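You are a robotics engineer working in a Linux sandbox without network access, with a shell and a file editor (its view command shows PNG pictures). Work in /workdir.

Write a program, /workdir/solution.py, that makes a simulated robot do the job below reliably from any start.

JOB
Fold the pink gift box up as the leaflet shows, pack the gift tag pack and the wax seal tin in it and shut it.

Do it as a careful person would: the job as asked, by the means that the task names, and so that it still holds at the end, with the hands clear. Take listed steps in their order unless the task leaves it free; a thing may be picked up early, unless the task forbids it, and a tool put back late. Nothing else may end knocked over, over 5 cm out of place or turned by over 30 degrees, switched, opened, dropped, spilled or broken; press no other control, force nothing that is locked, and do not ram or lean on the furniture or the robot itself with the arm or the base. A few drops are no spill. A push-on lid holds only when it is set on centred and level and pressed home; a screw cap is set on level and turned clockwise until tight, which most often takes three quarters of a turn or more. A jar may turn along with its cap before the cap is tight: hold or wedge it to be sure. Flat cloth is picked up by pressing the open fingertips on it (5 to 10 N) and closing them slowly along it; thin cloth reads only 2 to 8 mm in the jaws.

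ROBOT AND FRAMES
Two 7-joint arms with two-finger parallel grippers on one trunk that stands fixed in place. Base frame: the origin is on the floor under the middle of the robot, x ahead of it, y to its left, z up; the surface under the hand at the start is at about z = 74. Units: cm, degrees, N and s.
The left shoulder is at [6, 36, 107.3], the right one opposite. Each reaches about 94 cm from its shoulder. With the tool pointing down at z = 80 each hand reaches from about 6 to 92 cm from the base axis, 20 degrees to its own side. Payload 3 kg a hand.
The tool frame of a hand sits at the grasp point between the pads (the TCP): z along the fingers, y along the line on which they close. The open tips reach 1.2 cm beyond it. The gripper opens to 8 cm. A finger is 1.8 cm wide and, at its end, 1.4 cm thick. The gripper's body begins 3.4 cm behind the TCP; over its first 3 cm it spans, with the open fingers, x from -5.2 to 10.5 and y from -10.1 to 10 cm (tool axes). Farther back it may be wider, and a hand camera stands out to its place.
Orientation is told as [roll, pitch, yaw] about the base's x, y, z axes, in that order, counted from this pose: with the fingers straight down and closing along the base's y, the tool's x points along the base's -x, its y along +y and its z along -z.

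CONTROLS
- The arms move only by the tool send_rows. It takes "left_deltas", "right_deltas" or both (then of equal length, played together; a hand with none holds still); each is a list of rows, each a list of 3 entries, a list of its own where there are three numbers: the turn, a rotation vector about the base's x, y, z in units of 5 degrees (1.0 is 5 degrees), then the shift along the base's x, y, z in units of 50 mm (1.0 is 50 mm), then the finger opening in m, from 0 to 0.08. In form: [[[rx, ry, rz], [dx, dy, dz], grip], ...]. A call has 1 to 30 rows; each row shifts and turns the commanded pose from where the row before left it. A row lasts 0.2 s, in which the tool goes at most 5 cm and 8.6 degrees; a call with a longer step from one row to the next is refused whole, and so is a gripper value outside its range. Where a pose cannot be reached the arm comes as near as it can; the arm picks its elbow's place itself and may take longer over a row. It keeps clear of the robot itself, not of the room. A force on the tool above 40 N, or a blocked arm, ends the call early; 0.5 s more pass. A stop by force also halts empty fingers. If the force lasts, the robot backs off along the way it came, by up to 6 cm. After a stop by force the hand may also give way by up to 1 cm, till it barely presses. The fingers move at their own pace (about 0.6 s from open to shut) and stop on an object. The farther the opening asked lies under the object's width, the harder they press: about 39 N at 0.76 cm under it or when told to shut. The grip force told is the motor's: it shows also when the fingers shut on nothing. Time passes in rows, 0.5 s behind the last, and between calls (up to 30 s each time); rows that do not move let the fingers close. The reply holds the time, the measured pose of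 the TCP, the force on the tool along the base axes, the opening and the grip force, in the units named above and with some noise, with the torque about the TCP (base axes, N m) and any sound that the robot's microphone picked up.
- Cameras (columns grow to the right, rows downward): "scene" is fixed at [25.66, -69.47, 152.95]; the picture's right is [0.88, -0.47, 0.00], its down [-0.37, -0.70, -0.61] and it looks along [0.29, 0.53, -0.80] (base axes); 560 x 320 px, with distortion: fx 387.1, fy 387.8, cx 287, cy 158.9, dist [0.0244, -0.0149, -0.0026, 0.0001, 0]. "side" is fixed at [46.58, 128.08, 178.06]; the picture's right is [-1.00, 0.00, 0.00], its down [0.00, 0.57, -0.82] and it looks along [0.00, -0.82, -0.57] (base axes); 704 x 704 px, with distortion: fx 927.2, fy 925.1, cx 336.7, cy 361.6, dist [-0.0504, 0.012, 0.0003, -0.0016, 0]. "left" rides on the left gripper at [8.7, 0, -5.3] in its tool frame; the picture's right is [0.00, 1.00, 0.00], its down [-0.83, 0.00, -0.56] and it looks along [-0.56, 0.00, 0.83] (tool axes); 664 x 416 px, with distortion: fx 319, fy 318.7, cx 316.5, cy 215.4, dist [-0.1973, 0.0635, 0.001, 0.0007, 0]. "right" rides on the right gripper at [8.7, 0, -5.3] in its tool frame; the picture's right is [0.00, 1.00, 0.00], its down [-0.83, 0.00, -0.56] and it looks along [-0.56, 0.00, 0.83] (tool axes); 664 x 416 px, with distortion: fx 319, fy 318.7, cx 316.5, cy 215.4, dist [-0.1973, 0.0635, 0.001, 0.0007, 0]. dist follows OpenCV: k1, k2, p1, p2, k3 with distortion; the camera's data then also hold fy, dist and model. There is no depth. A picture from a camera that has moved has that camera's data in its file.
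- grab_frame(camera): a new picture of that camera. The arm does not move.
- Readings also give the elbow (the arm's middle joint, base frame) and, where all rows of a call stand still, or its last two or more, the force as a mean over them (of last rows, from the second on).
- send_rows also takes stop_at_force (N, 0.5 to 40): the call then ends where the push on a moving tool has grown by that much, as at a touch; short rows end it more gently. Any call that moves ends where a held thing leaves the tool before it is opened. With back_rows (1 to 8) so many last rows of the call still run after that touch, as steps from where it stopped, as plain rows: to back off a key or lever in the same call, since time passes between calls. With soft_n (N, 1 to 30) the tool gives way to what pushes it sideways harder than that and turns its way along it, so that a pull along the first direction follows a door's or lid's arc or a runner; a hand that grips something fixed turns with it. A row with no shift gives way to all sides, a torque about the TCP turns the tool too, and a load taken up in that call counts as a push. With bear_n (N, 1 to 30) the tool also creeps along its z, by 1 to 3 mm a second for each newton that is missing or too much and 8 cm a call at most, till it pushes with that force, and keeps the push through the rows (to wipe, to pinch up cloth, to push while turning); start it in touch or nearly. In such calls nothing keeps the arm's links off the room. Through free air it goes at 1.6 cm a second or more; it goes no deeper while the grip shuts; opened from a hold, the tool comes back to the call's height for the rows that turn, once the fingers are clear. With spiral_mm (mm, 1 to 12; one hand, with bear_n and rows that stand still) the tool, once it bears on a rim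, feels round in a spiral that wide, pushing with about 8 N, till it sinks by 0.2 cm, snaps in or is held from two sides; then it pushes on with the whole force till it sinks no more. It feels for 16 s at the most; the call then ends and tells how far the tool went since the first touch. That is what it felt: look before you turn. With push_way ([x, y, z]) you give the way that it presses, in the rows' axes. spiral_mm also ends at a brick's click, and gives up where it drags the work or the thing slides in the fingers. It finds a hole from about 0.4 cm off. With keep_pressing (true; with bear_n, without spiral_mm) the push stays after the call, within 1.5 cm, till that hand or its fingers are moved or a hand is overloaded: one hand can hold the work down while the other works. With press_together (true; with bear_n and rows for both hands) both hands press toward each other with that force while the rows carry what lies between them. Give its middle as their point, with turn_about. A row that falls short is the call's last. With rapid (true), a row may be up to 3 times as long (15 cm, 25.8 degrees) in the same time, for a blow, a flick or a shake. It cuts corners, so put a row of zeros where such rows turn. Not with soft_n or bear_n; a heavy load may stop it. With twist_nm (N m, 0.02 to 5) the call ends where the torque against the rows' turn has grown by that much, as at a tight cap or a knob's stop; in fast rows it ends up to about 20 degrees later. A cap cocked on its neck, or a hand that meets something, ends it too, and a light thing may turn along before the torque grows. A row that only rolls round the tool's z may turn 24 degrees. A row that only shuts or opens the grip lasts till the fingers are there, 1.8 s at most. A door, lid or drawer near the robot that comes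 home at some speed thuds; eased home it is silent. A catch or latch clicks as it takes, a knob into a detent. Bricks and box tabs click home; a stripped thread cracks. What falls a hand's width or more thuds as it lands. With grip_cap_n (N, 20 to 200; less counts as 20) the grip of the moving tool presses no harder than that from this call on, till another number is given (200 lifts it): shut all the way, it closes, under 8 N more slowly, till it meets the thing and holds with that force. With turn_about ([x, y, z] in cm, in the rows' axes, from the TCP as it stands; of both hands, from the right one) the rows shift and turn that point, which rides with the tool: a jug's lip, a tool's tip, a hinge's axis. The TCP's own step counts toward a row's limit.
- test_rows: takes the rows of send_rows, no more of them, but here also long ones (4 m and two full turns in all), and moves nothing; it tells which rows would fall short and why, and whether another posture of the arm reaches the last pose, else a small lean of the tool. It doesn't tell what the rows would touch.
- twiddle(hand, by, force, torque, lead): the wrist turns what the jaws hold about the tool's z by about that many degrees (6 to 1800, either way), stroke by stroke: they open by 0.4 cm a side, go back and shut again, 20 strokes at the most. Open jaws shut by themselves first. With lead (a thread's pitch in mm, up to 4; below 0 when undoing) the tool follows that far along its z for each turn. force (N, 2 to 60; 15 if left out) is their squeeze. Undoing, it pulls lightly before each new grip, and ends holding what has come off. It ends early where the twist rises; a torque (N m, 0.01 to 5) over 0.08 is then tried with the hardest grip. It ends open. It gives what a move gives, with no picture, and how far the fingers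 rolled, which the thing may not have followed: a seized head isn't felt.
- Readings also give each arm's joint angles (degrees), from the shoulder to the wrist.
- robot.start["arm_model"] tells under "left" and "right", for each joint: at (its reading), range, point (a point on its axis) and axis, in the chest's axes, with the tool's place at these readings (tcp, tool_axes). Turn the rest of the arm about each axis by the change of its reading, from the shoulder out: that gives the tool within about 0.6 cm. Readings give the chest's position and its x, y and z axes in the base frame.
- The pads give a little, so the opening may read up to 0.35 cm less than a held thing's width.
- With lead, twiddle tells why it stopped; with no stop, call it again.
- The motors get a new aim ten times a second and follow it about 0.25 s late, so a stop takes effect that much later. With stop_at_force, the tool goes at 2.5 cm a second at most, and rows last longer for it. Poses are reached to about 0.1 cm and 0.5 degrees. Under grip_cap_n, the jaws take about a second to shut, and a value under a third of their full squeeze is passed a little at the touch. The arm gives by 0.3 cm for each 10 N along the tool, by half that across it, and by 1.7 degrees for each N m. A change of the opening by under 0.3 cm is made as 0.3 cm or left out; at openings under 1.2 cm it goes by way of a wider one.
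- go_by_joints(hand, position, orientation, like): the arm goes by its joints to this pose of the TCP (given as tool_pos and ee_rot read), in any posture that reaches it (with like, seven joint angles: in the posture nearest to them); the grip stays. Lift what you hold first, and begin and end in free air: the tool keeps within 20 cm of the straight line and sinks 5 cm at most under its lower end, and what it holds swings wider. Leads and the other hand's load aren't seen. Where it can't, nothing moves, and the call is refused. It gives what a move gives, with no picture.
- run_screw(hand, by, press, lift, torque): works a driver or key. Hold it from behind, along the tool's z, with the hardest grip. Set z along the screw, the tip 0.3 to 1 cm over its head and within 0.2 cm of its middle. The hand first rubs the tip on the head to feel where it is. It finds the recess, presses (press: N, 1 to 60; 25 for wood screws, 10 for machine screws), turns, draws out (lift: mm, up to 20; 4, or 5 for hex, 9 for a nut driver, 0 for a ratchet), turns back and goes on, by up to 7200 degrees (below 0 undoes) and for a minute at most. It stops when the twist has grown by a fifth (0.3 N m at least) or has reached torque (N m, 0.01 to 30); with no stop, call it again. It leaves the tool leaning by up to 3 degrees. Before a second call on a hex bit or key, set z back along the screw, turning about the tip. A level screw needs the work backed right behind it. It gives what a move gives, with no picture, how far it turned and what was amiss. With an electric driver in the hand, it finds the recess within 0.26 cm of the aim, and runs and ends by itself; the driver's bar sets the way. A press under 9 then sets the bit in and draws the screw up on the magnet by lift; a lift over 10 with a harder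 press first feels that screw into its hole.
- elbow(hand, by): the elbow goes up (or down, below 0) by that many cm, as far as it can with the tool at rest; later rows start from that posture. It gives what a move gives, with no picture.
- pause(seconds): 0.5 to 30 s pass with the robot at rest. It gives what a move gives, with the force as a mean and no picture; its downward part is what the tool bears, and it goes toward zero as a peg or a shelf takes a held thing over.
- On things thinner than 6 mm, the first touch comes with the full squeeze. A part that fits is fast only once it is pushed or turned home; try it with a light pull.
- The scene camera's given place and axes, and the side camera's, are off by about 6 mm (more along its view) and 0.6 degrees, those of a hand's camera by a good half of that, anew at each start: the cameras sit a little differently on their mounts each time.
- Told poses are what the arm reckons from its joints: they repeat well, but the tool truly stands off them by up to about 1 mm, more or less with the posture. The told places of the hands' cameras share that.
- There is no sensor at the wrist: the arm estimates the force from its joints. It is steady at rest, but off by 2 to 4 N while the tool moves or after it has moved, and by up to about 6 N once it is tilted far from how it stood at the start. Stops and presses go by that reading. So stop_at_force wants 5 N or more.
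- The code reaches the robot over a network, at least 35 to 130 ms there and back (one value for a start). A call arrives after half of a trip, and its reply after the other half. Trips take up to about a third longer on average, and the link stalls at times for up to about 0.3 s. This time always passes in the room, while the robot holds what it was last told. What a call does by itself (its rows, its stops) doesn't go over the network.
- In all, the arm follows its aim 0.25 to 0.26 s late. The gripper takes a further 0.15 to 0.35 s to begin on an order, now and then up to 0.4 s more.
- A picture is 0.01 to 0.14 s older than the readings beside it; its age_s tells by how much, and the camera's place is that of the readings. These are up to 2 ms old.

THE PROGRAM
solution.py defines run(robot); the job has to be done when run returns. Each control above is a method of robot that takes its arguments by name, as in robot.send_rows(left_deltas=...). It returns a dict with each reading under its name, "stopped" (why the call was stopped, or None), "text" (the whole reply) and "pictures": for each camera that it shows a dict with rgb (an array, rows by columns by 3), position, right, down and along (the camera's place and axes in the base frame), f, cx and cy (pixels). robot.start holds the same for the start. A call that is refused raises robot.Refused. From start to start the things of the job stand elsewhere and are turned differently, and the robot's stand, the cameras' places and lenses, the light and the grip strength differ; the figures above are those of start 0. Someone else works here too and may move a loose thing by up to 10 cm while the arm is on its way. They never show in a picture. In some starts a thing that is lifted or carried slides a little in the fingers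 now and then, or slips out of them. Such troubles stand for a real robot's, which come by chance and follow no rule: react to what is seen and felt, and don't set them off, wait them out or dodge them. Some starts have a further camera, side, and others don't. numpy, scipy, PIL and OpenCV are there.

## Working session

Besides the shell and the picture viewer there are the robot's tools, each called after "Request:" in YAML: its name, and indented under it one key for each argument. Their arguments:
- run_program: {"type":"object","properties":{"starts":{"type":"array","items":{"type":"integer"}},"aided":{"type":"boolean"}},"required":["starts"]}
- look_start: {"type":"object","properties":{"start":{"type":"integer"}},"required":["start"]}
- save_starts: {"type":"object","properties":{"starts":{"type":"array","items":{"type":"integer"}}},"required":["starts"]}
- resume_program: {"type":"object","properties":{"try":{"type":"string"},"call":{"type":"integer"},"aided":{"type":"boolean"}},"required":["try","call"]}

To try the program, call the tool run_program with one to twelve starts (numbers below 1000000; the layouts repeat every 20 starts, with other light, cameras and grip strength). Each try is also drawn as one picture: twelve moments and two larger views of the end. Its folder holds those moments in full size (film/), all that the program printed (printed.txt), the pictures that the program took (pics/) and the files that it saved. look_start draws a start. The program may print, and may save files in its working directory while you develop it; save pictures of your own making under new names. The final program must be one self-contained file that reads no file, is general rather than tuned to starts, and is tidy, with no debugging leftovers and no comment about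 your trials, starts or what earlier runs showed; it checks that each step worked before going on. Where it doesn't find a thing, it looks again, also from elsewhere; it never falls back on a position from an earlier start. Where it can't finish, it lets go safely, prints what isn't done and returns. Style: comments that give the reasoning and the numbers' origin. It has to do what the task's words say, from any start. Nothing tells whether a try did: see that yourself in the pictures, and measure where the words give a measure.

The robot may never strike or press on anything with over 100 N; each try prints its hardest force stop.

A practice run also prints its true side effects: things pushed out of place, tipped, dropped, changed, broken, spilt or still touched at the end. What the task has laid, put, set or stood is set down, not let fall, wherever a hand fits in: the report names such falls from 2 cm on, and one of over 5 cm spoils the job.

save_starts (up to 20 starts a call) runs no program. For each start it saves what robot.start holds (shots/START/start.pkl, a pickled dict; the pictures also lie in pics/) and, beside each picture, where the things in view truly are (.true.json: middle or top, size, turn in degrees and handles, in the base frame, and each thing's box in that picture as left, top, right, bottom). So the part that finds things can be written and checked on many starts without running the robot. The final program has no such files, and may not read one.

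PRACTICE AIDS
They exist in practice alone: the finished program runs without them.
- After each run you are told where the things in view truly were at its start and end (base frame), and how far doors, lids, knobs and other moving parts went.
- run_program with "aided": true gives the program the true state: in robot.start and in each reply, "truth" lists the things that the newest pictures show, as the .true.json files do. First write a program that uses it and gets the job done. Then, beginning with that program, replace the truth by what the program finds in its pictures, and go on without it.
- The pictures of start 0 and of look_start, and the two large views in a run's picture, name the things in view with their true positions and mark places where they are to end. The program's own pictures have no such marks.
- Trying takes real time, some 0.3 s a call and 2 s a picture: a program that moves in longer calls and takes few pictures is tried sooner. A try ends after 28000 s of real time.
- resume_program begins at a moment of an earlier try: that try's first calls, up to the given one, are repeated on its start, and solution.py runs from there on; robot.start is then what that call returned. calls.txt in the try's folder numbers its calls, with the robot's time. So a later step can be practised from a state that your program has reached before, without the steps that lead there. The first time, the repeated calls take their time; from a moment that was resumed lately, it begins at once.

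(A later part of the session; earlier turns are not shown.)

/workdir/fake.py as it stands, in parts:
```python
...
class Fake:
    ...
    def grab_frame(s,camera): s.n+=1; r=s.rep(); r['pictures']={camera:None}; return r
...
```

View /workdir/tmp/o1.png

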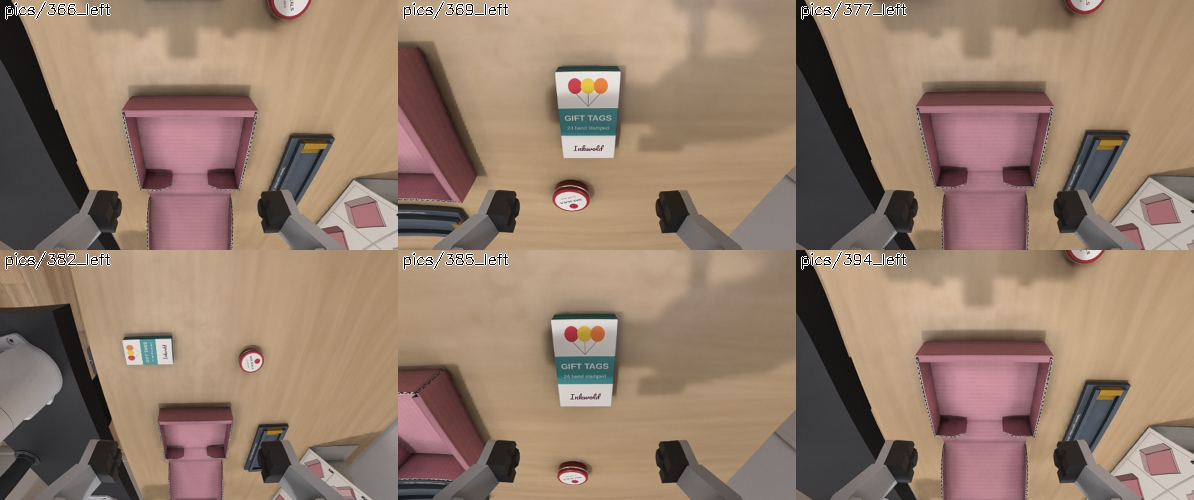

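View /workdir/tmp/o.png

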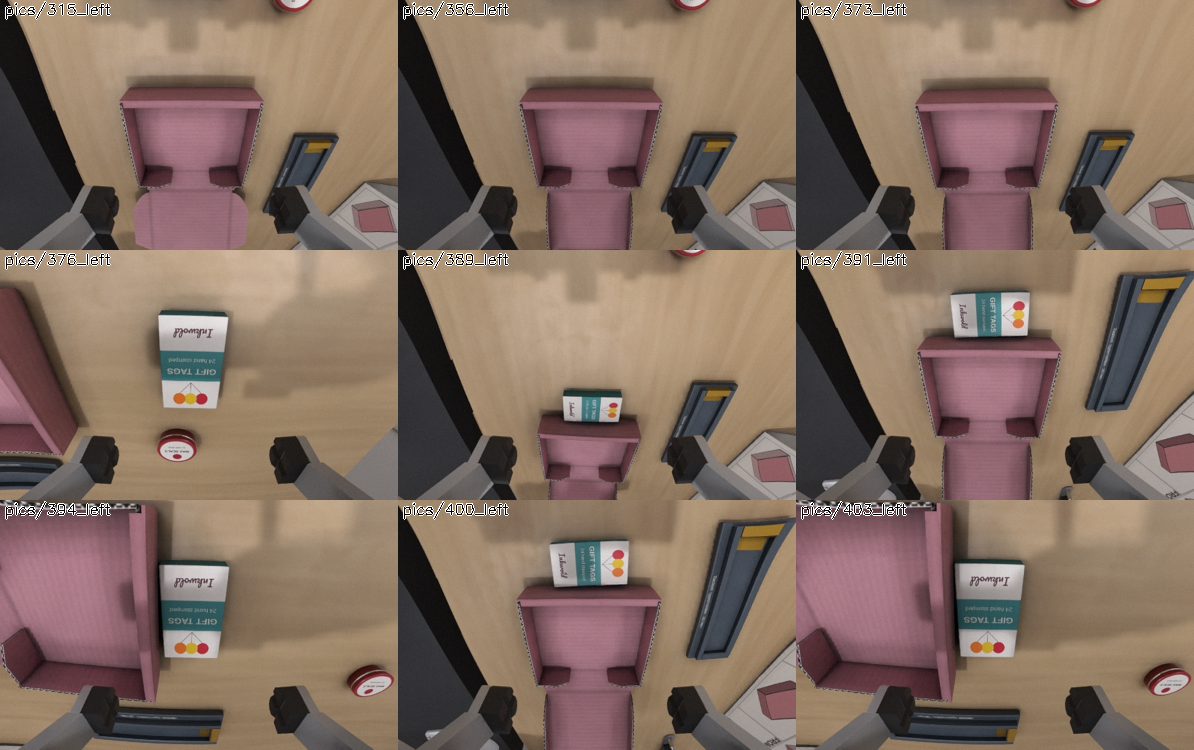

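```bash
cd /workdir && cat > solution.py <<'E'
def run(robot):
    r=robot.start
    print({k:r[k] for k in r if k.startswith('left_')}, r['stopped']); print(r['text'][:500])
    r=robot.grab_frame(camera='left')
    for t in r.get('truth',[]):
        if t['name'] in('gift tag pack','pink gift box'): print({k:v for k,v in t.items() if k!='box'})
E
```

```text
(no output)
```

Request:
resume_program:
  try: "121_start262"
  call: 334
  aided: true

```text
start 262: the program ran to its end; ended at 619 s after 1 calls; force stops 1, the hardest at 40 N; side effects: gift box roll is still touched; gb tags is still touched; picture: runs/122_start262/film.png
truly, at the start (base frame, cm): pink gift box middle [43.5, -8.1, 74.1], turned 158.0 degrees; gift tag pack middle [35.5, 17.5, 74.8], turned -108.0 degrees; pink gift box inside top [43.4, -8.3, 74.3], turned 158.0 degrees; wax seal tin middle [49.1, 16.9, 74.8], turned -91.0 degrees; pink gift box left back ear middle [49.3, -21.0, 74.1], turned to 0.0 degrees (shut 90.0, open 0.0); pink gift box left side middle [53.0, -12.0, 74.1], turned to 0.0 degrees (shut 90.0, open 0.0); pink gift box left lid wing middle [44.7, -29.6, 74.1], turned to 0.0 degrees (shut 90.0, open 0.0); pink gift box back wall middle [39.7, -17.2, 74.1], turned to -0.0 degrees (shut 90.0, open 0.0); pink gift box lid middle [36.2, -25.8, 74.1], turned to 0.0 degrees (shut 90.0, open 0.0); pink gift box left front ear middle [56.8, -2.7, 74.1], turned to -0.0 degrees (shut 90.0, open 0.0); roller handle middle [64.0, -41.1, 76.5], turned -90.0 degrees; pink gift box lid flap middle [32.8, -34.0, 74.1], turned to 0.0 degrees (shut 90.0, open 0.0); iron type holder middle [64.0, 9.0, 75.0], turned -90.0 degrees; pink gift box front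 wall middle [47.2, 1.0, 74.1], turned to -0.0 degrees (shut 90.0, open 0.0); pink gift box right back ear middle [30.2, -13.2, 74.1], turned to 0.0 degrees (shut 90.0, open 0.0); pink gift box right lid wing middle [27.5, -22.5, 74.1], turned to 0.0 degrees (shut 90.0, open 0.0)
truly, at the end (base frame, cm): pink gift box middle [43.3, 4.4, 74.1], turned 176.0 degrees; gift tag pack middle [44.0, 15.0, 78.7], turned -90.0 degrees; pink gift box inside top [43.3, 4.2, 74.3], turned 176.0 degrees; wax seal tin middle [53.9, 39.1, 74.8], turned -90.0 degrees; pink gift box wall top middle [43.7, 11.7, 78.5], turned to 81.0 degrees (shut 90.0, open 0.0); pink gift box front wall middle [43.8, 12.0, 76.3], turned to 89.7 degrees (shut 90.0, open 0.0); pink gift box inner wall middle [43.7, 11.3, 76.4], turned to 97.9 degrees (shut 90.0, open 0.0); pink gift box lid flap middle [41.8, -18.1, 86.1], turned to 68.7 degrees (shut 90.0, open 0.0); pink gift box right front ear middle [38.3, 12.1, 76.4], turned to 89.6 degrees (shut 90.0, open 0.0); pink gift box left front ear middle [49.2, 11.4, 76.3], turned to 89.6 degrees (shut 90.0, open 0.0); pink gift box lid middle [42.1, -12.9, 80.1], turned to 16.6 degrees (shut 90.0, open 0.0); pink gift box left lid wing middle [49.8, -12.7, 81.5], turned to 93.2 degrees (shut 90.0, open 0.0); pink gift box right side middle [35.1, 4.9, 76.3], turned to 88.8 degrees (shut 90.0, open 0.0); pink gift box left side middle [51.4, 3.8, 76.3], turned to 89.3 degrees (shut 90.0, open 0.0); pink gift box right lid wing middle [34.6, -11.7, 81.5], turned to 92.3 degrees (shut 90.0, open 0.0); pink gift box right back ear middle [37.0, -2.6, 76.3], turned to 88.5 degrees (shut 90.0, open 0.0)
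truly, parts that move: pink gift box left back ear turns from 90 (shut) to 0 (open) degrees: 0 at the start, -51.1 to 154.9 on the way, 87.6 at the end; pink gift box left side turns from 90 (shut) to 0 (open) degrees: 0 at the start, 0 to 152.5 on the way, 89.3 at the end; pink gift box left lid wing turns from 90 (shut) to 0 (open) degrees: 0 at the start, 0 to 163.4 on the way, 93.2 at the end; pink gift box back wall turns from 90 (shut) to 0 (open) degrees: -0 at the start, -0.7 to 85.1 on the way, 22.7 at the end; pink gift box lid turns from 90 (shut) to 0 (open) degrees: 0 at the start, -0.5 to 40.1 on the way, 16.6 at the end; pink gift box left front ear turns from 90 (shut) to 0 (open) degrees: -0 at the start, -51.2 to 156.4 on the way, 89.6 at the end; pink gift box lid flap turns from 90 (shut) to 0 (open) degrees: 0 at the start, -0.1 to 122.5 on the way, 68.7 at the end; pink gift box front wall turns from 90 (shut) to 0 (open) degrees: -0 at the start, -0.1 to 90.9 on the way, 89.7 at the end
{'left_tool_pos': [43.82, 14.99, 79.76], 'left_ee_rot': [-0.6, 0.0, -0.1], 'left_contact_force': [-0.6, -0.8, 4.1], 'left_moment': [-0.16, -0.07, -0.16], 'left_opening': 5.08, 'left_grasp_force': 20.4, 'left_joint angles': [-41.7, 37.6, 60.3, 143.5, -66.3, 34.7, 74.3], 'left_elbow': [27.61, 45.61, 129.89]} stopped in row 12 (left hand): the force on the tool passed its limit at 40 N (the readings are from after the stop); the commanded pose is now the measured one
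time_s: 618.6
left_tool_pos: [43.82, 14.99, 79.76]
left_ee_rot: [-0.6, 0.0, -0.1]
left_contact_force: [-0.6, -0.8, 4.1]
left_moment: [-0.16, -0.07, -0.16]
left_opening: 5.08
left_grasp_force: 20.4
left_joint angles: [-41.7, 37.6, 60.3, 143.5, -66.3, 34.7, 74.3]
left_elbow: [27.61, 45.61, 129.89]
right_tool_pos: [43.93, -16.36, 91.23]
right_ee_rot: [-0.1, 0.1, 90.4]
right_contact_force: [0.0, -1.0, -0.9]
right_moment: [0.14, -0.02, 0.0]
right_opening: 3.96
right_grasp_force: 0.0
right_joint angle
{'name': 'pink gift box', 'centre': [43.3, 4.4, 74.1], 'size': [16.3, 15.3, 0.3], 'yaw': 176.0, 'tilt': 0, 'foot_top_z': [74.0, 74.3]}
{'name': 'gift tag pack', 'centre': [44.0, 15.0, 78.7], 'size': [5.2, 9.0, 1.7], 'yaw': -90.0, 'tilt': 4, 'foot_top_z': [77.5, 79.9]}
```

Request:
resume_program:
  try: "121_start263"
  call: 356
  aided: true

```text
start 263: the program ran to its end; ended at 669 s after 1 calls; force stops 0; side effects: none; picture: runs/123_start263/film.png
truly, at the start (base frame, cm): pink gift box middle [45.1, -11.9, 74.1], turned 178.0 degrees; gift tag pack middle [39.4, 16.8, 74.8], turned 87.0 degrees; pink gift box inside top [45.1, -12.0, 74.3], turned 178.0 degrees; wax seal tin middle [49.1, 17.7, 74.8], turned -77.0 degrees; pink gift box left back ear middle [55.1, -22.0, 74.1], turned to 0.0 degrees (shut 90.0, open 0.0); iron type holder middle [64.0, 9.0, 75.0], turned -90.0 degrees; pink gift box back wall middle [44.8, -21.7, 74.1], turned to -0.0 degrees (shut 90.0, open 0.0); pink gift box left side middle [55.4, -12.2, 74.1], turned to 0.0 degrees (shut 90.0, open 0.0); pink gift box inner wall middle [45.6, 2.9, 74.1], turned to 0.0 degrees (shut 90.0, open 0.0); pink gift box left lid wing middle [53.8, -31.6, 74.1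], turned to 0.0 degrees (shut 90.0, open 0.0); pink gift box lid middle [44.5, -31.0, 74.1], turned to 0.0 degrees (shut 90.0, open 0.0); pink gift box wall top middle [45.5, 0.4, 74.1], turned to -0.0 degrees (shut 90.0, open 0.0); pink gift box right back ear middle [34.5, -21.3, 74.1], turned to 0.0 degrees (shut 90.0, open 0.0); pink gift box left front ear middle [55.7, -2.2, 74.1], turned to -0.0 degrees (shut 90.0, open 0.0); pink gift box right side middle [34.8, -11.5, 74.1], turned to 0.0 degrees (shut 90.0, open 0.0); pink gift box front wall middle [45.4, -2.0, 74.1], turned to -0.0 degrees (shut 90.0, open 0.0)
truly, at the end (base frame, cm): pink gift box middle [43.4, 18.1, 74.1], turned -179.0 degrees; gift tag pack middle [34.3, 40.9, 74.8], turned 90.0 degrees; pink gift box inside top [43.4, 17.9, 74.3], turned -179.0 degrees; wax seal tin middle [54.0, 38.8, 74.8], turned -72.0 degrees; pink gift box lid flap middle [43.9, -4.4, 86.1], turned to 67.7 degrees (shut 90.0, open 0.0); pink gift box right front ear middle [37.8, 25.3, 76.3], turned to 89.5 degrees (shut 90.0, open 0.0); pink gift box wall top middle [43.3, 25.4, 78.5], turned to 77.9 degrees (shut 90.0, open 0.0); pink gift box front wall middle [43.3, 25.7, 76.3], turned to 89.5 degrees (shut 90.0, open 0.0); pink gift box inner wall middle [43.3, 25.0, 76.5], turned to 100.9 degrees (shut 90.0, open 0.0); pink gift box lid middle [43.8, 0.7, 80.1], turned to 16.8 degrees (shut 90.0, open 0.0); pink gift box left front ear middle [48.7, 25.5, 76.3], turned to 89.5 degrees (shut 90.0, open 0.0); pink gift box left lid wing middle [51.4, 1.7, 81.6], turned to 93.4 degrees (shut 90.0, open 0.0); pink gift box right lid wing middle [36.1, 1.3, 81.6], turned to 92.3 degrees (shut 90.0, open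 0.0); pink gift box right side middle [35.2, 17.9, 76.3], turned to 89.0 degrees (shut 90.0, open 0.0); pink gift box left side middle [51.6, 18.2, 76.3], turned to 89.4 degrees (shut 90.0, open 0.0); pink gift box back wall middle [43.6, 8.4, 74.9], turned to 21.1 degrees (shut 90.0, open 0.0)
truly, parts that move: pink gift box left back ear turns from 90 (shut) to 0 (open) degrees: 0 at the start, -44.4 to 160.6 on the way, 90.7 at the end; pink gift box back wall turns from 90 (shut) to 0 (open) degrees: -0 at the start, -0.7 to 86 on the way, 21.1 at the end; pink gift box left side turns from 90 (shut) to 0 (open) degrees: 0 at the start, 0 to 150.7 on the way, 89.4 at the end; pink gift box inner wall turns from 90 (shut) to 0 (open) degrees: 0 at the start, 0 to 129.5 on the way, 100.9 at the end; pink gift box left lid wing turns from 90 (shut) to 0 (open) degrees: 0 at the start, 0 to 163.6 on the way, 93.4 at the end; pink gift box lid turns from 90 (shut) to 0 (open) degrees: 0 at the start, -0.3 to 39.4 on the way, 16.8 at the end; pink gift box wall top turns from 90 (shut) to 0 (open) degrees: -0 at the start, -0 to 80.7 on the way, 77.9 at the end; pink gift box right back ear turns from 90 (shut) to 0 (open) degrees: 0 at the start, -55.6 to 155.6 on the way, 87.8 at the end
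{'left_tool_pos': [34.52, 40.88, 81.05], 'left_ee_rot': [0.2, -0.4, -0.1], 'left_contact_force': [-2.4, -0.9, -0.4], 'left_moment': [0.07, -0.19, -0.06], 'left_opening': 0.01, 'left_grasp_force': 0.0, 'left_joint angles': [-111.9, 3.4, 93.1, 173.6, -29.2, 7.0, 10.1], 'left_elbow': [13.09, 40.41, 138.9]} None
time_s: 669.0
left_tool_pos: [34.52, 40.88, 81.05]
left_ee_rot: [0.2, -0.4, -0.1]
left_contact_force: [-2.4, -0.9, -0.4]
left_moment: [0.07, -0.19, -0.06]
left_opening: 0.01
left_grasp_force: 0.0
left_joint angles: [-111.9, 3.4, 93.1, 173.6, -29.2, 7.0, 10.1]
left_elbow: [13.09, 40.41, 138.9]
left hand out of reach, approached as far as the arm can: row 1 (row 1: joint 4 at its end (1 is at the shoulder); short by 4.1 cm and 0.0 degrees)
right_tool_pos: [44.29, -16.83, 91.26]
right_ee_rot: [0.0,
{'name': 'pink gift box', 'centre': [43.4, 18.1, 74.1], 'size': [16.3, 15.3, 0.3], 'yaw': -179.0, 'tilt': 0, 'foot_top_z': [74.0, 74.3]}
{'name': 'gift tag pack', 'centre': [34.3, 40.9, 74.8], 'size': [5.2, 9.0, 1.7], 'yaw': 90.0, 'tilt': 0, 'foot_top_z': [74.0, 75.7]}
```

```bash
cd /workdir && cat kin.py | cut -c1-220 | head -50; ls tmp | head -80 | tr '\n' ' '
```

```text
import numpy as np
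from scipy.spatial.transform import Rotation as Rot
DH=[(0,33.3,0),(0,0,-90),(0,31.6,90),(8.25,0,90),(-8.25,38.4,-90),(0,0,90),(8.8,0,90)]
MIR=np.diag([1.,-1,1])
QLO=np.array([-164,-99,-164,6,-164,-33,-209.]); QHI=np.array([164,99,164,174,164,179,119.])
def frames(r):
    q=np.radians([r[0],r[1],r[2],-r[3],r[4],180-r[5],r[6]+45])
    T=np.eye(4); T[:3,3]=[6,-36,74]; out=[]
    for (a,d,al),t in zip(DH,q):
        ca,sa,c,s=np.cos(np.radians(al)),np.sin(np.radians(al)),np.cos(t),np.sin(t)
        T=T@np.array([[c,-s,0,a],[s*ca,c*ca,-sa,-d*sa],[s*sa,c*sa,ca,d*ca],[0,0,0,1]]); out.append(T)
    c,s=np.cos(np.radians(135)),np.sin(np.radians(135))
    out.append(T@np.array([[c,-s,0,0],[s,c,0,0],[0,0,1,20.7],[0,0,0,1]]))
    return out
SG=np.array([1,1,1,-1,1,-1,1.])
def ik(h,p,R,r,it=40):
    p=np.array(p,float)
    if h=='left': p=MIR@p; R=MIR@R@MIR
    r=np.array(r,float)
    for _ in range(it):
        F=frames(r); T=F[-1]
        e=np.r_[p-T[:3,3],20*Rot.from_matrix(R@T[:3,:3].T).as_rotvec()]
        if np.linalg.norm(e)<.02: break
        J=np.array([np.r_[np.cross(f[:3,2],T[:3,3]-f[:3,3]),20*f[:3,2]]*s for f,s in zip(F,SG)]).T
        e*=min(1,6/np.linalg.norm(e))
        W=np.array([1,1,.1,1,1,1,1]); r=np.clip(r+np.degrees(W*(J.T@np.linalg.solve((J*W)@J.T+.5*np.eye(6),e))),QLO,QHI)
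    return r,np.linalg.norm(e)
def line(a,b,r,n): return [(*p,r) for p in np.linspace(a,b,n)]
SPH={2:line((0,0,-10),(0,0,-6),6,2)+line((8.25,2,0),(8.25,6,0),5.6,2)+[(4,3,-3,6)],
   3:line((0,0,2),(0,0,6),5.6,2)+line((-8.25,6,0),(-8.25,9.5,0),6,2)+[(-4,3,3,6)],
   4:line((0,0,-23),(0,3,-18),5.5,2)+line((0,7,-14),(0,9.5,-5),3.6,4)+[(0,4,0,5.4),(0,8,0,5)],
   5:[(0,0,0,5.2),(4.4,0,0.5,5)]+line((8.8,-1,0),(8.8,4,0),4.6,3),
   6:[(0,0,6.5,4.6),(3.5,3.5,8,2.5),(5.5,5.5,8.5,2.2)],
   7:line((0,-8,-5.7),(0,8,-5.7),2.5,7)+line((0,-8,-8),(0,8,-8),2.5,7)+[(-3.7,0,-5.5,2.3),(-3.7,0,-7.3,2.3),(8.9,0,-6.2,2.5),(4,0,-8.3,1),(6,0,-7.5,1)]}
def spheres(h,r,g=0):
    F=frames(r); out=[]; names=[]
    for k,L in SPH.items():
        if k==7: L=L+[(0,s*(g/2+.7),.4,1.2) for s in(-1,1)]+[(0,s*(g/2+1.6),-1.8,1.5) for s in(-1,1)]
        L=np.array(L); out.append(np.c_[L[:,:3]@F[k][:3,:3].T+F[k][:3,3],L[:,3]]); names+=[(k+1,i) for i in range(len(L))]
    S=np.vstack(out)
    if h=='left': S[:,1]*=-1
    return S,names
def gap(rl,rr,gl=0,gr=0):
    A,na=spheres('left',rl,gl); Bs,nb=spheres('right',rr,gr)
    D=np.linalg.norm(A[:,None,:3]-Bs[None,:,:3],axis=2)-A[:,None,3]-Bs[None,:,3]
    i,j=np.unravel_index(D.argmin(),D.shape); return round(float(D[i,j]),1),na[i],nb[j]
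HOME=[10,0,5,130,0,48,12]
def check(pl,Rl,pr,Rr,gl=0,gr=0):
    rl,el=ik('left',pl,Rl,HOME,200); rr,er=ik('right',pr,Rr,HOME,200)
    return gap(rl,rr,gl,gr),rl.round(),rr.round(),round(el,2),round(er,2)
M0.pkl e1.py ed.py ex.py fs.py fs2.py g.py g1.py g2.py joints.txt l.png lift.py m.png m.py m1.png o.png o1.png o2.png o3.png p.png pr.py rz.py scenes0.png scenes1.png sw.py t1.py t10.py t2.py t3.py t4.py t5.py t6.py t7.py t8.py v003.pkl v004.pkl v011.pkl v019.pkl v022.pkl v030.pkl v033.pkl v034.pkl v050.pkl v051.pkl v062.pkl v063.pkl v065.pkl v067.pkl v069.pkl v071.pkl v074.pkl v075.pkl v077.pkl v079.pkl v081.pkl v083.pkl v086.pkl v112.pkl v127.pkl v137.pkl v161.pkl v178.pkl v186.pkl v224.pkl v237.pkl v240.pkl v249.pkl v252.pkl v261.pkl v278.pkl v280.pkl v9.py x.py 
```

```bash
cd /workdir; ls; ls src old tmp | head -100; wc -l src/*; cat src/f_main.py
```

```text
e.py
fake.py
fin.py
fk.sh
jl.py
kin.py
lib0.py
lib1.py
lib2.py
mk.sh
mont.py
old
pics
rs.py
rs.sh
runs
shots
solution.py
src
start0
tight.py
tmp
vis.py
vt.py
old:
final_v1.py
final_v2.py
final_v3.py
final_v4.py
src1
src_ctx7
src_ctx8
src_v1

src:
a_rig.py
b_model.py
c_vision.py
d_fold.py
f_main.py
z_dbg.py

tmp:
M0.pkl
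e1.py
ed.py
ex.py
fs.py
fs2.py
g.py
g1.py
g2.py
joints.txt
l.png
lift.py
m.png
m.py
m1.png
o.png
o1.png
o2.png
o3.png
p.png
pr.py
rz.py
scenes0.png
scenes1.png
sw.py
t1.py
t10.py
t2.py
t3.py
t4.py
t5.py
t6.py
t7.py
t8.py
v003.pkl
v004.pkl
v011.pkl
v019.pkl
v022.pkl
v030.pkl
v033.pkl
v034.pkl
v050.pkl
v051.pkl
v062.pkl
v063.pkl
v065.pkl
v067.pkl
v069.pkl
v071.pkl
v074.pkl
v075.pkl
v077.pkl
v079.pkl
v081.pkl
v083.pkl
v086.pkl
v112.pkl
v127.pkl
v137.pkl
v161.pkl
v178.pkl
v186.pkl
v224.pkl
v237.pkl
v240.pkl
v249.pkl
v252.pkl
v261.pkl
v278.pkl
v280.pkl
v9.py
x.py
  192 src/a_rig.py
   70 src/b_model.py
  253 src/c_vision.py
  387 src/d_fold.py
  491 src/f_main.py
   77 src/z_dbg.py
 1470 total
# ------------------------------------------------------------------------------------------------------- the job

Item = namedtuple("Item", "name width length parking place yaw")
ITEM_HEIGHT, OVER_RIM = 1.7, RIM + 0.5
# In the box the pack lies across at the back and the tin before it, 1 cm clear of each other and of the flap's way.
ITEMS = (Item("gift tag pack", 5.2, 9.0, (42, 41), (0, -3.1), 0),
         Item("wax seal tin", 4.8, 4.8, (54, 39), (0, 2.9), -90))
SIDES = (1, -1)
# Joint angles for the two looking poses with the elbow swung out by about 40 degrees (worked out from the arm model).
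SURVEY_POSTURE, LOOK_POSTURE = [-60, 31, 88, 105, -18, 95, 35], [-82, 43, 101, 151, -54, 54, -30]
LOOKOUTS = (53.5, 47, 60)    # how far ahead the hands stand for a view from high up: first choice, then the others
STRIP, BACK_STRIP = ("front wall", "wall top", "inner wall"), ("back wall", "lid", "flap")
AGREES = 0.8    # a true fit has nine tenths of its outline on the card's, a false one at most three quarters


def both(name, angle):
    return {(name, s): angle for s in SIDES}


def side_up(s):
    """Folding a side over presses its ears on the flat panels, which bends them back a little."""
    return {("side", s): SIDE_REST, ("front ear", s): -24, ("back ear", s): -24}


class Job:
    def __init__(self, robot):
        self.rig = Rig(robot)
        self.box, self.angles = None, dict.fromkeys(PANELS, 0.0)
        self.items, self.room, self.bench = {}, None, None
        self.mounts = {hand: np.zeros(6) for hand in HANDS}

    # Looking

    def view(self, hand):
        return View(self.rig.picture(hand), self.rig.measured(hand), self.mounts[hand])

    def overview(self, x=LOOKOUTS[0]):
        """Both cameras look down from 42 cm, and between them see all of the table that the work needs."""
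        rig = self.rig
        rig.rise(dict.fromkeys(HANDS, 12))
        rig.travel({hand: [Pose(vec(x, y, 110), turn("y", 24) @ DOWN, 8)] for hand, y in zip(HANDS, (20, -24))})
        rig.elbows_out(HANDS, SURVEY_POSTURE)
        return [self.view(hand) for hand in HANDS]

    def close_view(self):
        """From over the box's front, with the back hand out of sight behind the lid."""
        rig, box = self.rig, self.box
        poses = {FRONT: box.pose((0, 9, 18), TO_FRONT, 8), BACK: box.pose((0, -35, 16), TO_BACK)}
        rig.travel({hand: [Pose(vec(*rig.told[hand].pos[:2], max(rig.told[hand].pos[2], TABLE + 12))), pose]
                    for hand, pose in poses.items()})
        rig.elbows_out(HANDS, LOOK_POSTURE)
        return [self.view(FRONT)]

    def fit(self, views, expected):
        """Fits the box near its last place or, failing that, wherever it is."""
        fit = fit_box(views, self.box, self.angles, expected)
        elsewhere = seek_box(views, fit.angles) if fit.agreement < AGREES else None
        if elsewhere:
            fit = max(fit, fit_box(views, elsewhere, self.angles, expected), key=lambda fit: fit.agreement)
        return fit

    def survey(self, expected=None):
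        """Finds the box and the free room from high up."""
        for x, enough in zip(LOOKOUTS, (AGREES, 0.7, 0.5)):
            views = self.overview(x)
            fit = self.fit(views, expected or {})
            if fit.agreement > enough:
                self.box, self.angles = fit.box, fit.angles
                self.room = Room(views, self.box, self.angles)
                return views
        raise GiveUp("finding the box")

    def look(self, expected=None):
        """Finds the box and its angles from close by. If it is not where it was, it is sought and looked at anew."""
        for enough in AGREES, AGREES, 0.7, 0.6:
            views = self.close_view()
            fit = fit_box(views, self.box, self.angles, expected or {})
            moved = np.linalg.norm(fit.box.origin - self.box.origin) > 4 or abs(wrap(fit.box.yaw - self.box.yaw)) > 15
            if fit.agreement < enough:
                self.box = self.fit(self.overview(), expected or {}).box
                continue
            self.box = fit.box
            if not moved:
                self.angles = fit.angles
                return views
        raise GiveUp("finding the box")

    def look_from_side(self, views, hand, v, height, unsure):
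        """Adds a view across the box to those from its front, where the lid's and the flap's angles hardly show."""
        self.rig.travel({hand: [self.box.pose((-6, v, height), DOWN, 8)]})
        self.box, self.angles, _ = fit_box([*views, self.view(hand)], self.box, self.angles, unsure)

    def calibrate(self):
        """The cameras sit some millimetres off their told places. Views of the flat blank from three sides show by
        how much, since that error turns with the hand and the blank does not."""
        rig, mounts = self.rig, list(self.mounts.values())
        for enough in 0.9, 0.8, 0.7:
            for mount in mounts:
                mount[:] = 0
            for x in LOOKOUTS:
                views = self.overview(x)
                self.box = seek_box(views, self.angles)
                if self.box:
                    break
            else:
                break
            over = vec(min(self.box.x, 50), max(self.box.y + 4, -10), TABLE + 21)    # within the left arm's reach
            rig.travel({BACK: [Pose(vec(48, -50, 108), DOWN)]})
            for yaw, aside in (0, (-5, 0, 0)), (-90, (0, 8, 0)), (-165, (4, 2, 0)):
                rig.travel({FRONT: [Pose(over + aside, turn("z", yaw) @ DOWN)]})
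                views.append(self.view(FRONT))
            rig.travel({FRONT: [Pose(vec(48, 20, 100), TO_FRONT)]})
            fit = fine_fit(views, self.box, self.angles, mounts=mounts)
            if fit.agreement > enough:
                self.box, self.room = fit.box, Room(views[:2], fit.box, self.angles)
                return views[:2]
        raise GiveUp("finding the flat blank")

    # Trying

    def back_off(self, height=12):
        """Lets go of the card, if a hand has it, and takes both hands up."""
        rig = self.rig
        for hand in HANDS:
            for _ in range(3):
                try:
                    rig.resync(hand)
                    if rig.told[hand].grip < 3 and rig.measured(hand).grip > 0.1:
                        rig.grip(hand, min(8, rig.measured(hand).grip + 2.5))
                    rig.rise({hand: height})
                    break
                except Hitch:
                    continue

    def attempt(self, what, action):
        try:
            action()
            return True
        except Hitch as hitch:
            print(f"{what}: {hitch}")
            self.back_off()
            return False

    def insist(self, what, action):
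        if not any(self.attempt(what, action) for _ in range(3)):
            raise GiveUp(what)

    def step(self, what, act, look, done, tries=4):
        """Does a step and looks at the result, until it is seen to be done."""
        for _ in range(tries):
            self.attempt(what, act)
            self.insist(what, look)
            if done():
                return
        raise GiveUp(what)

    def standing(self, *names, least):
        return all(self.angles[name] >= least for name in names)

    def near(self, goal):
        return np.linalg.norm(self.box.origin - goal.origin) < 2.5 and abs(wrap(self.box.yaw - goal.yaw)) < 6

    # The loose things

    def spot(self, item, views):
        """Finds an item in these views, else from 35 cm over where it was last seen, else from high up."""
        def looks():
            yield views
            if item in self.items:
                self.rig.rise({FRONT: 24})
                self.rig.travel({FRONT: [Pose(self.items[item].world((0, 0, 28)) + (0, 6, 0), TO_FRONT, 8)]})
                yield [self.view(FRONT)]
            yield from map(self.overview, LOOKOUTS)

        best = Match(None, 0.0)
        for pictures in looks():
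            best = max(best, find_item(item, pictures), key=lambda match: match.score)
            if best.score > 0.7:
                break
        if best.score < 0.5:
            raise GiveUp(f"finding the {item.name}")
        self.items[item] = best.place

    def hover_over(self, item):
        """Looks at an item from just over it, last thing before the grasp, since it may have been moved."""
        rig = self.rig
        for _ in range(5):
            above = self.items[item].world((0, 0, 11))
            rig.rise({FRONT: 9})
            rig.travel({FRONT: [Pose(above, self.grasp_turn(item), 8)]})
            self.spot(item, [self.view(FRONT)])
            if np.linalg.norm(self.items[item].world((0, 0, 11)) - rig.told[FRONT].pos) < 2.5:
                return self.items[item]
        raise Hitch(f"the {item.name} is not where it can be seen from close by")

    def grasp_turn(self, item):
        spot = self.items[item]
        if item.length > item.width:
            return turn("z", wrap(spot.yaw + 45, 180) - 45) @ DOWN
        return turn("z", -90 if self.in_box(spot, 2) else -45) @ DOWN

    def in_box(self, spot, margin=0.0):
        u, v, _ = self.box.local(spot.origin)
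        return abs(u) < HALF_U + margin and abs(v) < HALF_V + margin

    def carry(self, item, route, floor):
        """Picks an item up and takes it along `route` (x, y, the height of its underside, the hand's yaw) to set it
        down on a surface `floor` over the table. It is kept low, so that it falls little if it slips."""
        rig = self.rig
        spot = self.hover_over(item)
        base = CARD if self.in_box(spot) else 0
        grasp = TIP + 0.25                       # the fingertips 2.5 mm over what the item lies on
        rig.move(FRONT, Pose(spot.world((0, 0, base + 8)), self.grasp_turn(item), item.width + (1.2 if base else 2.6)),
                 Pose(spot.world((0, 0, base + grasp + 2.2))))
        # The item may be moved even now. At 1 cm a second, the arm's lag adds under 10 N to a touch on its top.
        if not rig.move(FRONT, Pose(spot.world((0, 0, base + grasp))), stop_at_force=12, step=0.2):
            raise Hitch(f"a finger met something on its way down to the {item.name}")
        rig.grip(FRONT, 0, grip_cap_n=25)
        try:
            if abs(rig.measured(FRONT).grip - item.width + 0.1) > 0.6:
                raise Hitch(f"the jaws do not hold the {item.name} across")
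            path = [Pose(vec(x, y, TABLE + height + grasp), turn("z", yaw) @ DOWN) for x, y, height, yaw in route]
            lift = max(route[0][2], OVER_RIM if base else 0)
            rig.move(FRONT, Pose(spot.world((0, 0, lift + grasp))), *path,
                     Pose(vec(*route[-1][:2], TABLE + floor + grasp + 2)), step=3, carrying=True)
        finally:
            if rig.measured(FRONT).grip > 2:
                with suppress(Hitch):
                    rig.move(FRONT, Pose(vec(*rig.told[FRONT].pos[:2], TABLE + floor + grasp)), stop_at_force=9)
                rig.grip(FRONT, min(8, rig.measured(FRONT).grip + 0.9))
            self.items[item] = Frame(*rig.told[FRONT].pos[:2])
            rig.rise({FRONT: 9})

    def park(self, item):
        """The items lie where the blank has to go, so they wait at the far left."""
        def look():
            self.rig.grip(FRONT, 8)
            self.spot(item, [self.view(FRONT)])

        parking = self.room.free_spot(vec(*item.parking), item.length / 2 + 2)
        self.step(f"setting the {item.name} aside", lambda: self.carry(item, [(*parking, 2.4, item.yaw / 2)], 0), look,
                  lambda: self.items[item].y > parking[1] - 4, tries=5)

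    def pack(self, item):
        def act():
            box = self.box
            route = [(0, 15, 2.4), (0, 14, OVER_RIM), (*item.place, OVER_RIM)]
            if self.in_box(self.items[item], 3):
                route = route[-1:]
            self.carry(item, [(*box.world((u, v, 0))[:2], height, box.yaw + item.yaw) for u, v, height in route], CARD)

        def done():
            return np.abs(self.box.local(self.items[item].origin)[:2] - item.place).max() < 1.2

        self.step(f"packing the {item.name}", act, lambda: self.spot(item, self.look()), done, tries=5)

    # The steps, in the leaflet's order

    def clear_table(self):
        def find_all():
            views = self.calibrate()
            for item in ITEMS:
                self.spot(item, views)

        self.insist("finding the things", find_all)
        for item in ITEMS:
            self.park(item)
        self.insist("finding the blank", self.survey)

    def fold_first_side(self):
        """One side is folded where the blank lies, and is then the handle to move it by. Side and hand are the first
        for which the finger has room: from other things, from the robot's body, and from both ends of its reach.
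        Within 36 cm of its shoulder the wrist is almost straight, and the arm follows small moves badly."""
        s = near = -1 if abs(self.box.yaw) < 90 else 1

        def as_worked(side, hand):
            yaw = wrap(self.box.yaw, 180)
            upright = Frame(self.box.x, self.box.y, yaw, mirrored=hand == FRONT)
            return upright, side if abs(wrap(self.box.yaw - yaw)) < 90 else -side

        def room(choice):
            upright, side = as_worked(*choice)
            finger = upright.world([(14.5 * side, -6.2, 0)])[:, :2]
            reach = np.linalg.norm(finger - SHOULDERS[upright.back])
            return min(0, self.room.clearance(finger)[0] - 2, finger[0, 0] - 29, reach - 36, 72 - reach)

        def act():
            nonlocal s
            s, hand = max(((near, FRONT), (near, BACK), (-near, BACK), (-near, FRONT)), key=room)
            fold_side(self.rig, *as_worked(s, hand), self.angles["side", s])

        self.step("folding the first side up", act, lambda: self.survey(side_up(s)),
                  lambda: self.standing(("side", s), least=68))

    def place_blank(self):
        """The place of work is as far from the robot's body as leaves a hand 5 cm of room beyond the blank."""
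        rig, s = self.rig, max(SIDES, key=lambda s: self.angles["side", s])
        beyond = GRID[self.room.taken & (GRID[..., 0] > 50) & (np.abs(GRID[..., 1]) < 30)][:, 0].min(initial=np.inf)
        self.bench = Frame(np.clip(beyond - 17.5, 42, 46), 3)

        def act():
            box = self.box
            hand_yaw, stroke = wrap(box.yaw, 180) + 90, []
            for frame in self.room.slide(box, self.angles, self.bench):
                if stroke and not -5 < hand_yaw + wrap(frame.yaw - box.yaw) < 190:
                    break    # the end of the wrist's range; the rest takes a new grip
                stroke.append(frame)
            # The elbow is at its stop with the hand 31 cm from the shoulder, so a near wall is taken off its middle.
            v = max((0, 2.5, -2.5, 5, -5),
                    key=lambda v: min(34, np.linalg.norm(box.world((s * HALF_U, v, 0))[:2] - SHOULDERS[BACK])))
            rig.travel({FRONT: [Pose(vec(45, 38, 105), TO_FRONT)], BACK: [Pose(rig.told[BACK].pos, TO_BACK)]})
            on_wall = pinch_side(rig, box, BACK, s, v, turn("z", hand_yaw - box.yaw) @ DOWN)
            rig.move(BACK, *map(on_wall, stroke), step=2)
            release(rig, BACK)
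            rig.travel({BACK: [Pose(rig.told[BACK].pos + 8 * UP, TO_BACK)]})
            self.box = stroke[-1]

        self.step("bringing the blank between the hands", act, self.survey, lambda: self.near(self.bench), tries=5)

    def fold_second_side(self):
        """The first side is done over if it leans out, as it may where the blank lay at the end of the arm's reach.
        From about 15 degrees on, that lifts its ear so far into the inner wall's way that the two jam."""
        def fold(s):
            self.step("folding the sides up", lambda: fold_side(self.rig, self.box, s, self.angles["side", s]),
                      lambda: self.look({**both("side", SIDE_REST), **side_up(s)}),
                      lambda: self.standing(("side", s), least=78))

        second, first = sorted(SIDES, key=lambda s: self.angles["side", s])
        fold(second)
        if not self.standing(("side", first), least=81):
            fold(first)

    def fold_front_ears(self):
        rig, ears = self.rig, both("front ear", 89)

        def act():
            box = self.box
            for s in SIDES:
                if not self.standing(("front ear", s), least=30):
                    rig.travel({FRONT: [box.pose((8 * s, 12, 8), TO_FRONT, 4.5)]})
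                    pinch_side(rig, box, BACK, s, -6.5, TO_BACK, 4)
                    fold_ear(rig, box, FRONT, s, 1)
                    release(rig, BACK)

        self.step("folding the front ears in", act, lambda: self.look(ears), lambda: self.standing(*ears, least=30))
        # Inside the outline, an ear's angle no longer shows. The pinch has almost straightened the back ears.
        self.angles.update({**ears, **both("back ear", -12)})

    def fold_front_wall(self):
        def act():
            lift_front(self.rig, self.box, raised=self.angles["front wall"] + self.angles["wall top"] / 2 > 5)

        self.step("folding the front wall up", act, lambda: self.look(dict(zip(STRIP, (47, 9, 8)))),
                  lambda: self.standing("front wall", least=35))

    def fold_inner_wall(self):
        def act():
            crease_inner_wall(self.rig, self.box, [self.angles[name] for name in STRIP])

        def done():
            return self.angles["front wall"] < 30 and sum(self.angles[name] for name in STRIP) > 60

        self.step("creasing the inner wall", act, lambda: self.look(dict(zip(STRIP, (16, 10, 53)))), done)

    def lock_inner_wall(self):
        """Unless its tabs hold, the front wall springs back to about 50 degrees."""
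        def act():
            sprung = self.angles["front wall"] > 35 and sum(self.angles[name] for name in STRIP) > 130
            roll_front(self.rig, self.box, sprung)

        locked = dict(zip(STRIP, (89, 79, 100)))
        self.step("locking the inner wall", act, lambda: self.look(locked),
                  lambda: self.standing("front wall", least=80), tries=6)
        self.angles.update({**locked, **both("side", 89), **both("front ear", 89)})

    def fold_back_ears(self):
        rig, ears = self.rig, both("back ear", 89)

        def act():
            box, rot = self.box, lean(-7, TO_FRONT)
            rig.travel({FRONT: [box.pose((0, 7.35, 8), rot, 0)], BACK: [box.pose((0, -13, 8), TO_BACK, 4.5)]})
            press(rig, box, FRONT, (0, 7.35, RIM), rot, 0, 20)
            for s in SIDES:
                if not self.standing(("back ear", s), least=30):
                    fold_ear(rig, box, BACK, s, -1)

        self.step("folding the back ears in", act, lambda: self.look(ears), lambda: self.standing(*ears, least=30))
        self.angles.update(ears)

    def move_box_along(self):
        """Brings the lid between the hands."""
        rig, goal = self.rig, Frame(self.bench.x + 1, 19)

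        def act():
            on_wall = pinch_side(rig, self.box, FRONT, 1, 3, TO_FRONT)
            rig.move(FRONT, on_wall(goal), step=2)
            release(rig, FRONT)
            self.box = goal

        self.step("moving the box along", act, self.look, lambda: self.near(goal))

    def lid_slope(self):
        return self.angles["back wall"] + self.angles["lid"]

    def look_at_lid(self, *angles):
        return self.look(dict(zip(BACK_STRIP, angles)))

    def fold_back_wall(self):
        rig = self.rig

        def push():
            push_back_up(rig, self.box)
            rig.wait(2.5)
            rig.move(BACK, behind_lid(self.box, 60, 12, 9.5), self.box.pose((0, -28, 9), lean(38, TO_BACK)))

        self.step("lifting the lid off the table", lambda: lift_back(rig, self.box, *map(self.angles.get, BACK_STRIP)),
                  lambda: self.look_at_lid(16, 18, FLAP_LIFTED), lambda: self.lid_slope() > 22)
        self.step("folding the back wall up", push, lambda: self.look_at_lid(38, 19, FLAP_LIFTED),
                  lambda: self.lid_slope() > 44)

    def fold_wings_and_flap(self):
        """These creases need the table behind them, so the lid is laid back for them and then stood up again."""
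        rig, wings = self.rig, both("wing", 93)

        def act():
            box = self.box
            rig.travel({BACK: [box.pose((9, -33, 8), TO_BACK, 0)]})
            hold_lid(rig, box, self.angles["back wall"], self.angles["lid"])
            for s in SIDES:
                if not self.standing(("wing", s), least=80):
                    wing, beside = Flap(box, (WING_U * s, -24.2), (s, 0), WING, TO_BACK), (9.5 * s, -27, 6.5)
                    rig.travel({BACK: [box.pose(beside, TO_BACK)]})
                    fold_over(rig, BACK, wing, self.angles["wing", s], 170)
                    rig.travel({BACK: [box.pose(beside, TO_BACK)]})
            # The flap is bent less, so that it springs against the front wall from inside and holds the lid.
            if not self.standing("flap", least=48):
                fold_over(rig, BACK, lid_flap(rig, box), self.angles["flap"], 125, 15)
            rig.travel({BACK: [box.pose((4.7, -35, 8), DOWN)]})

        def look():
            strip = dict(zip(BACK_STRIP, (12, 12, FLAP_REST)))
            self.look_from_side(self.look({**wings, **strip}), BACK, -24, 22, strip)

        def swing(what, far, rest, done):
            self.step(what, lambda: swing_lid(rig, self.box, [self.angles[name] for name in BACK_STRIP], far, rest),
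                      lambda: self.look_at_lid(*rest), done)

        swing("laying the lid back", (0, 24, 24), (10, 19, FLAP_LIFTED), lambda: self.lid_slope() < 42)
        self.angles["flap"] = FLAP_LIFTED    # as the hands have left it, whatever the view from the front made of it
        self.step("folding the lid's wings and flap in", act, look,
                  lambda: self.standing(*wings, least=80) and self.standing("flap", least=48))
        swing("standing the lid up again", (78, 22, 42), (26, 16, FLAP_REST), lambda: self.lid_slope() > 30)

    def pack_items(self):
        for item in ITEMS:
            self.pack(item)

    def shut_box(self):
        rig, level = self.rig, {"back wall": 87, "lid": 93}

        def act():
            box = self.box
            if self.lid_slope() < 168:
                shut_lid(rig, box)
            else:
                rig.travel({FRONT: [box.pose((0, 16, 12), TO_FRONT)]})
                rig.travel({BACK: [behind_lid(box, 90, 60, 10.7, 10)]})
            press_lid(rig, box)

        def look():
            views = self.look(level)
            if self.lid_slope() > 160:
                self.look_from_side(views, FRONT, 0, 13, {"lid": level["lid"]})

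        self.step("shutting the lid", act, look, lambda: self.lid_slope() > 178)

    STEPS = (clear_table, fold_first_side, place_blank, fold_second_side, fold_front_ears, fold_front_wall,
             fold_inner_wall, lock_inner_wall, fold_back_ears, move_box_along, fold_back_wall, fold_wings_and_flap,
             pack_items, shut_box)


def run(robot):
    job, to_do = Job(robot), list(Job.STEPS)
    try:
        while to_do:
            to_do[0](job)
            del to_do[0]
        print("The box is folded, packed and shut.")
    except (GiveUp, robot.Refused) as trouble:
        print(f"Stopped at: {trouble}. Not done:", ", ".join(step.__name__.replace("_", " ") for step in to_do))
    job.back_off(height=25)
```

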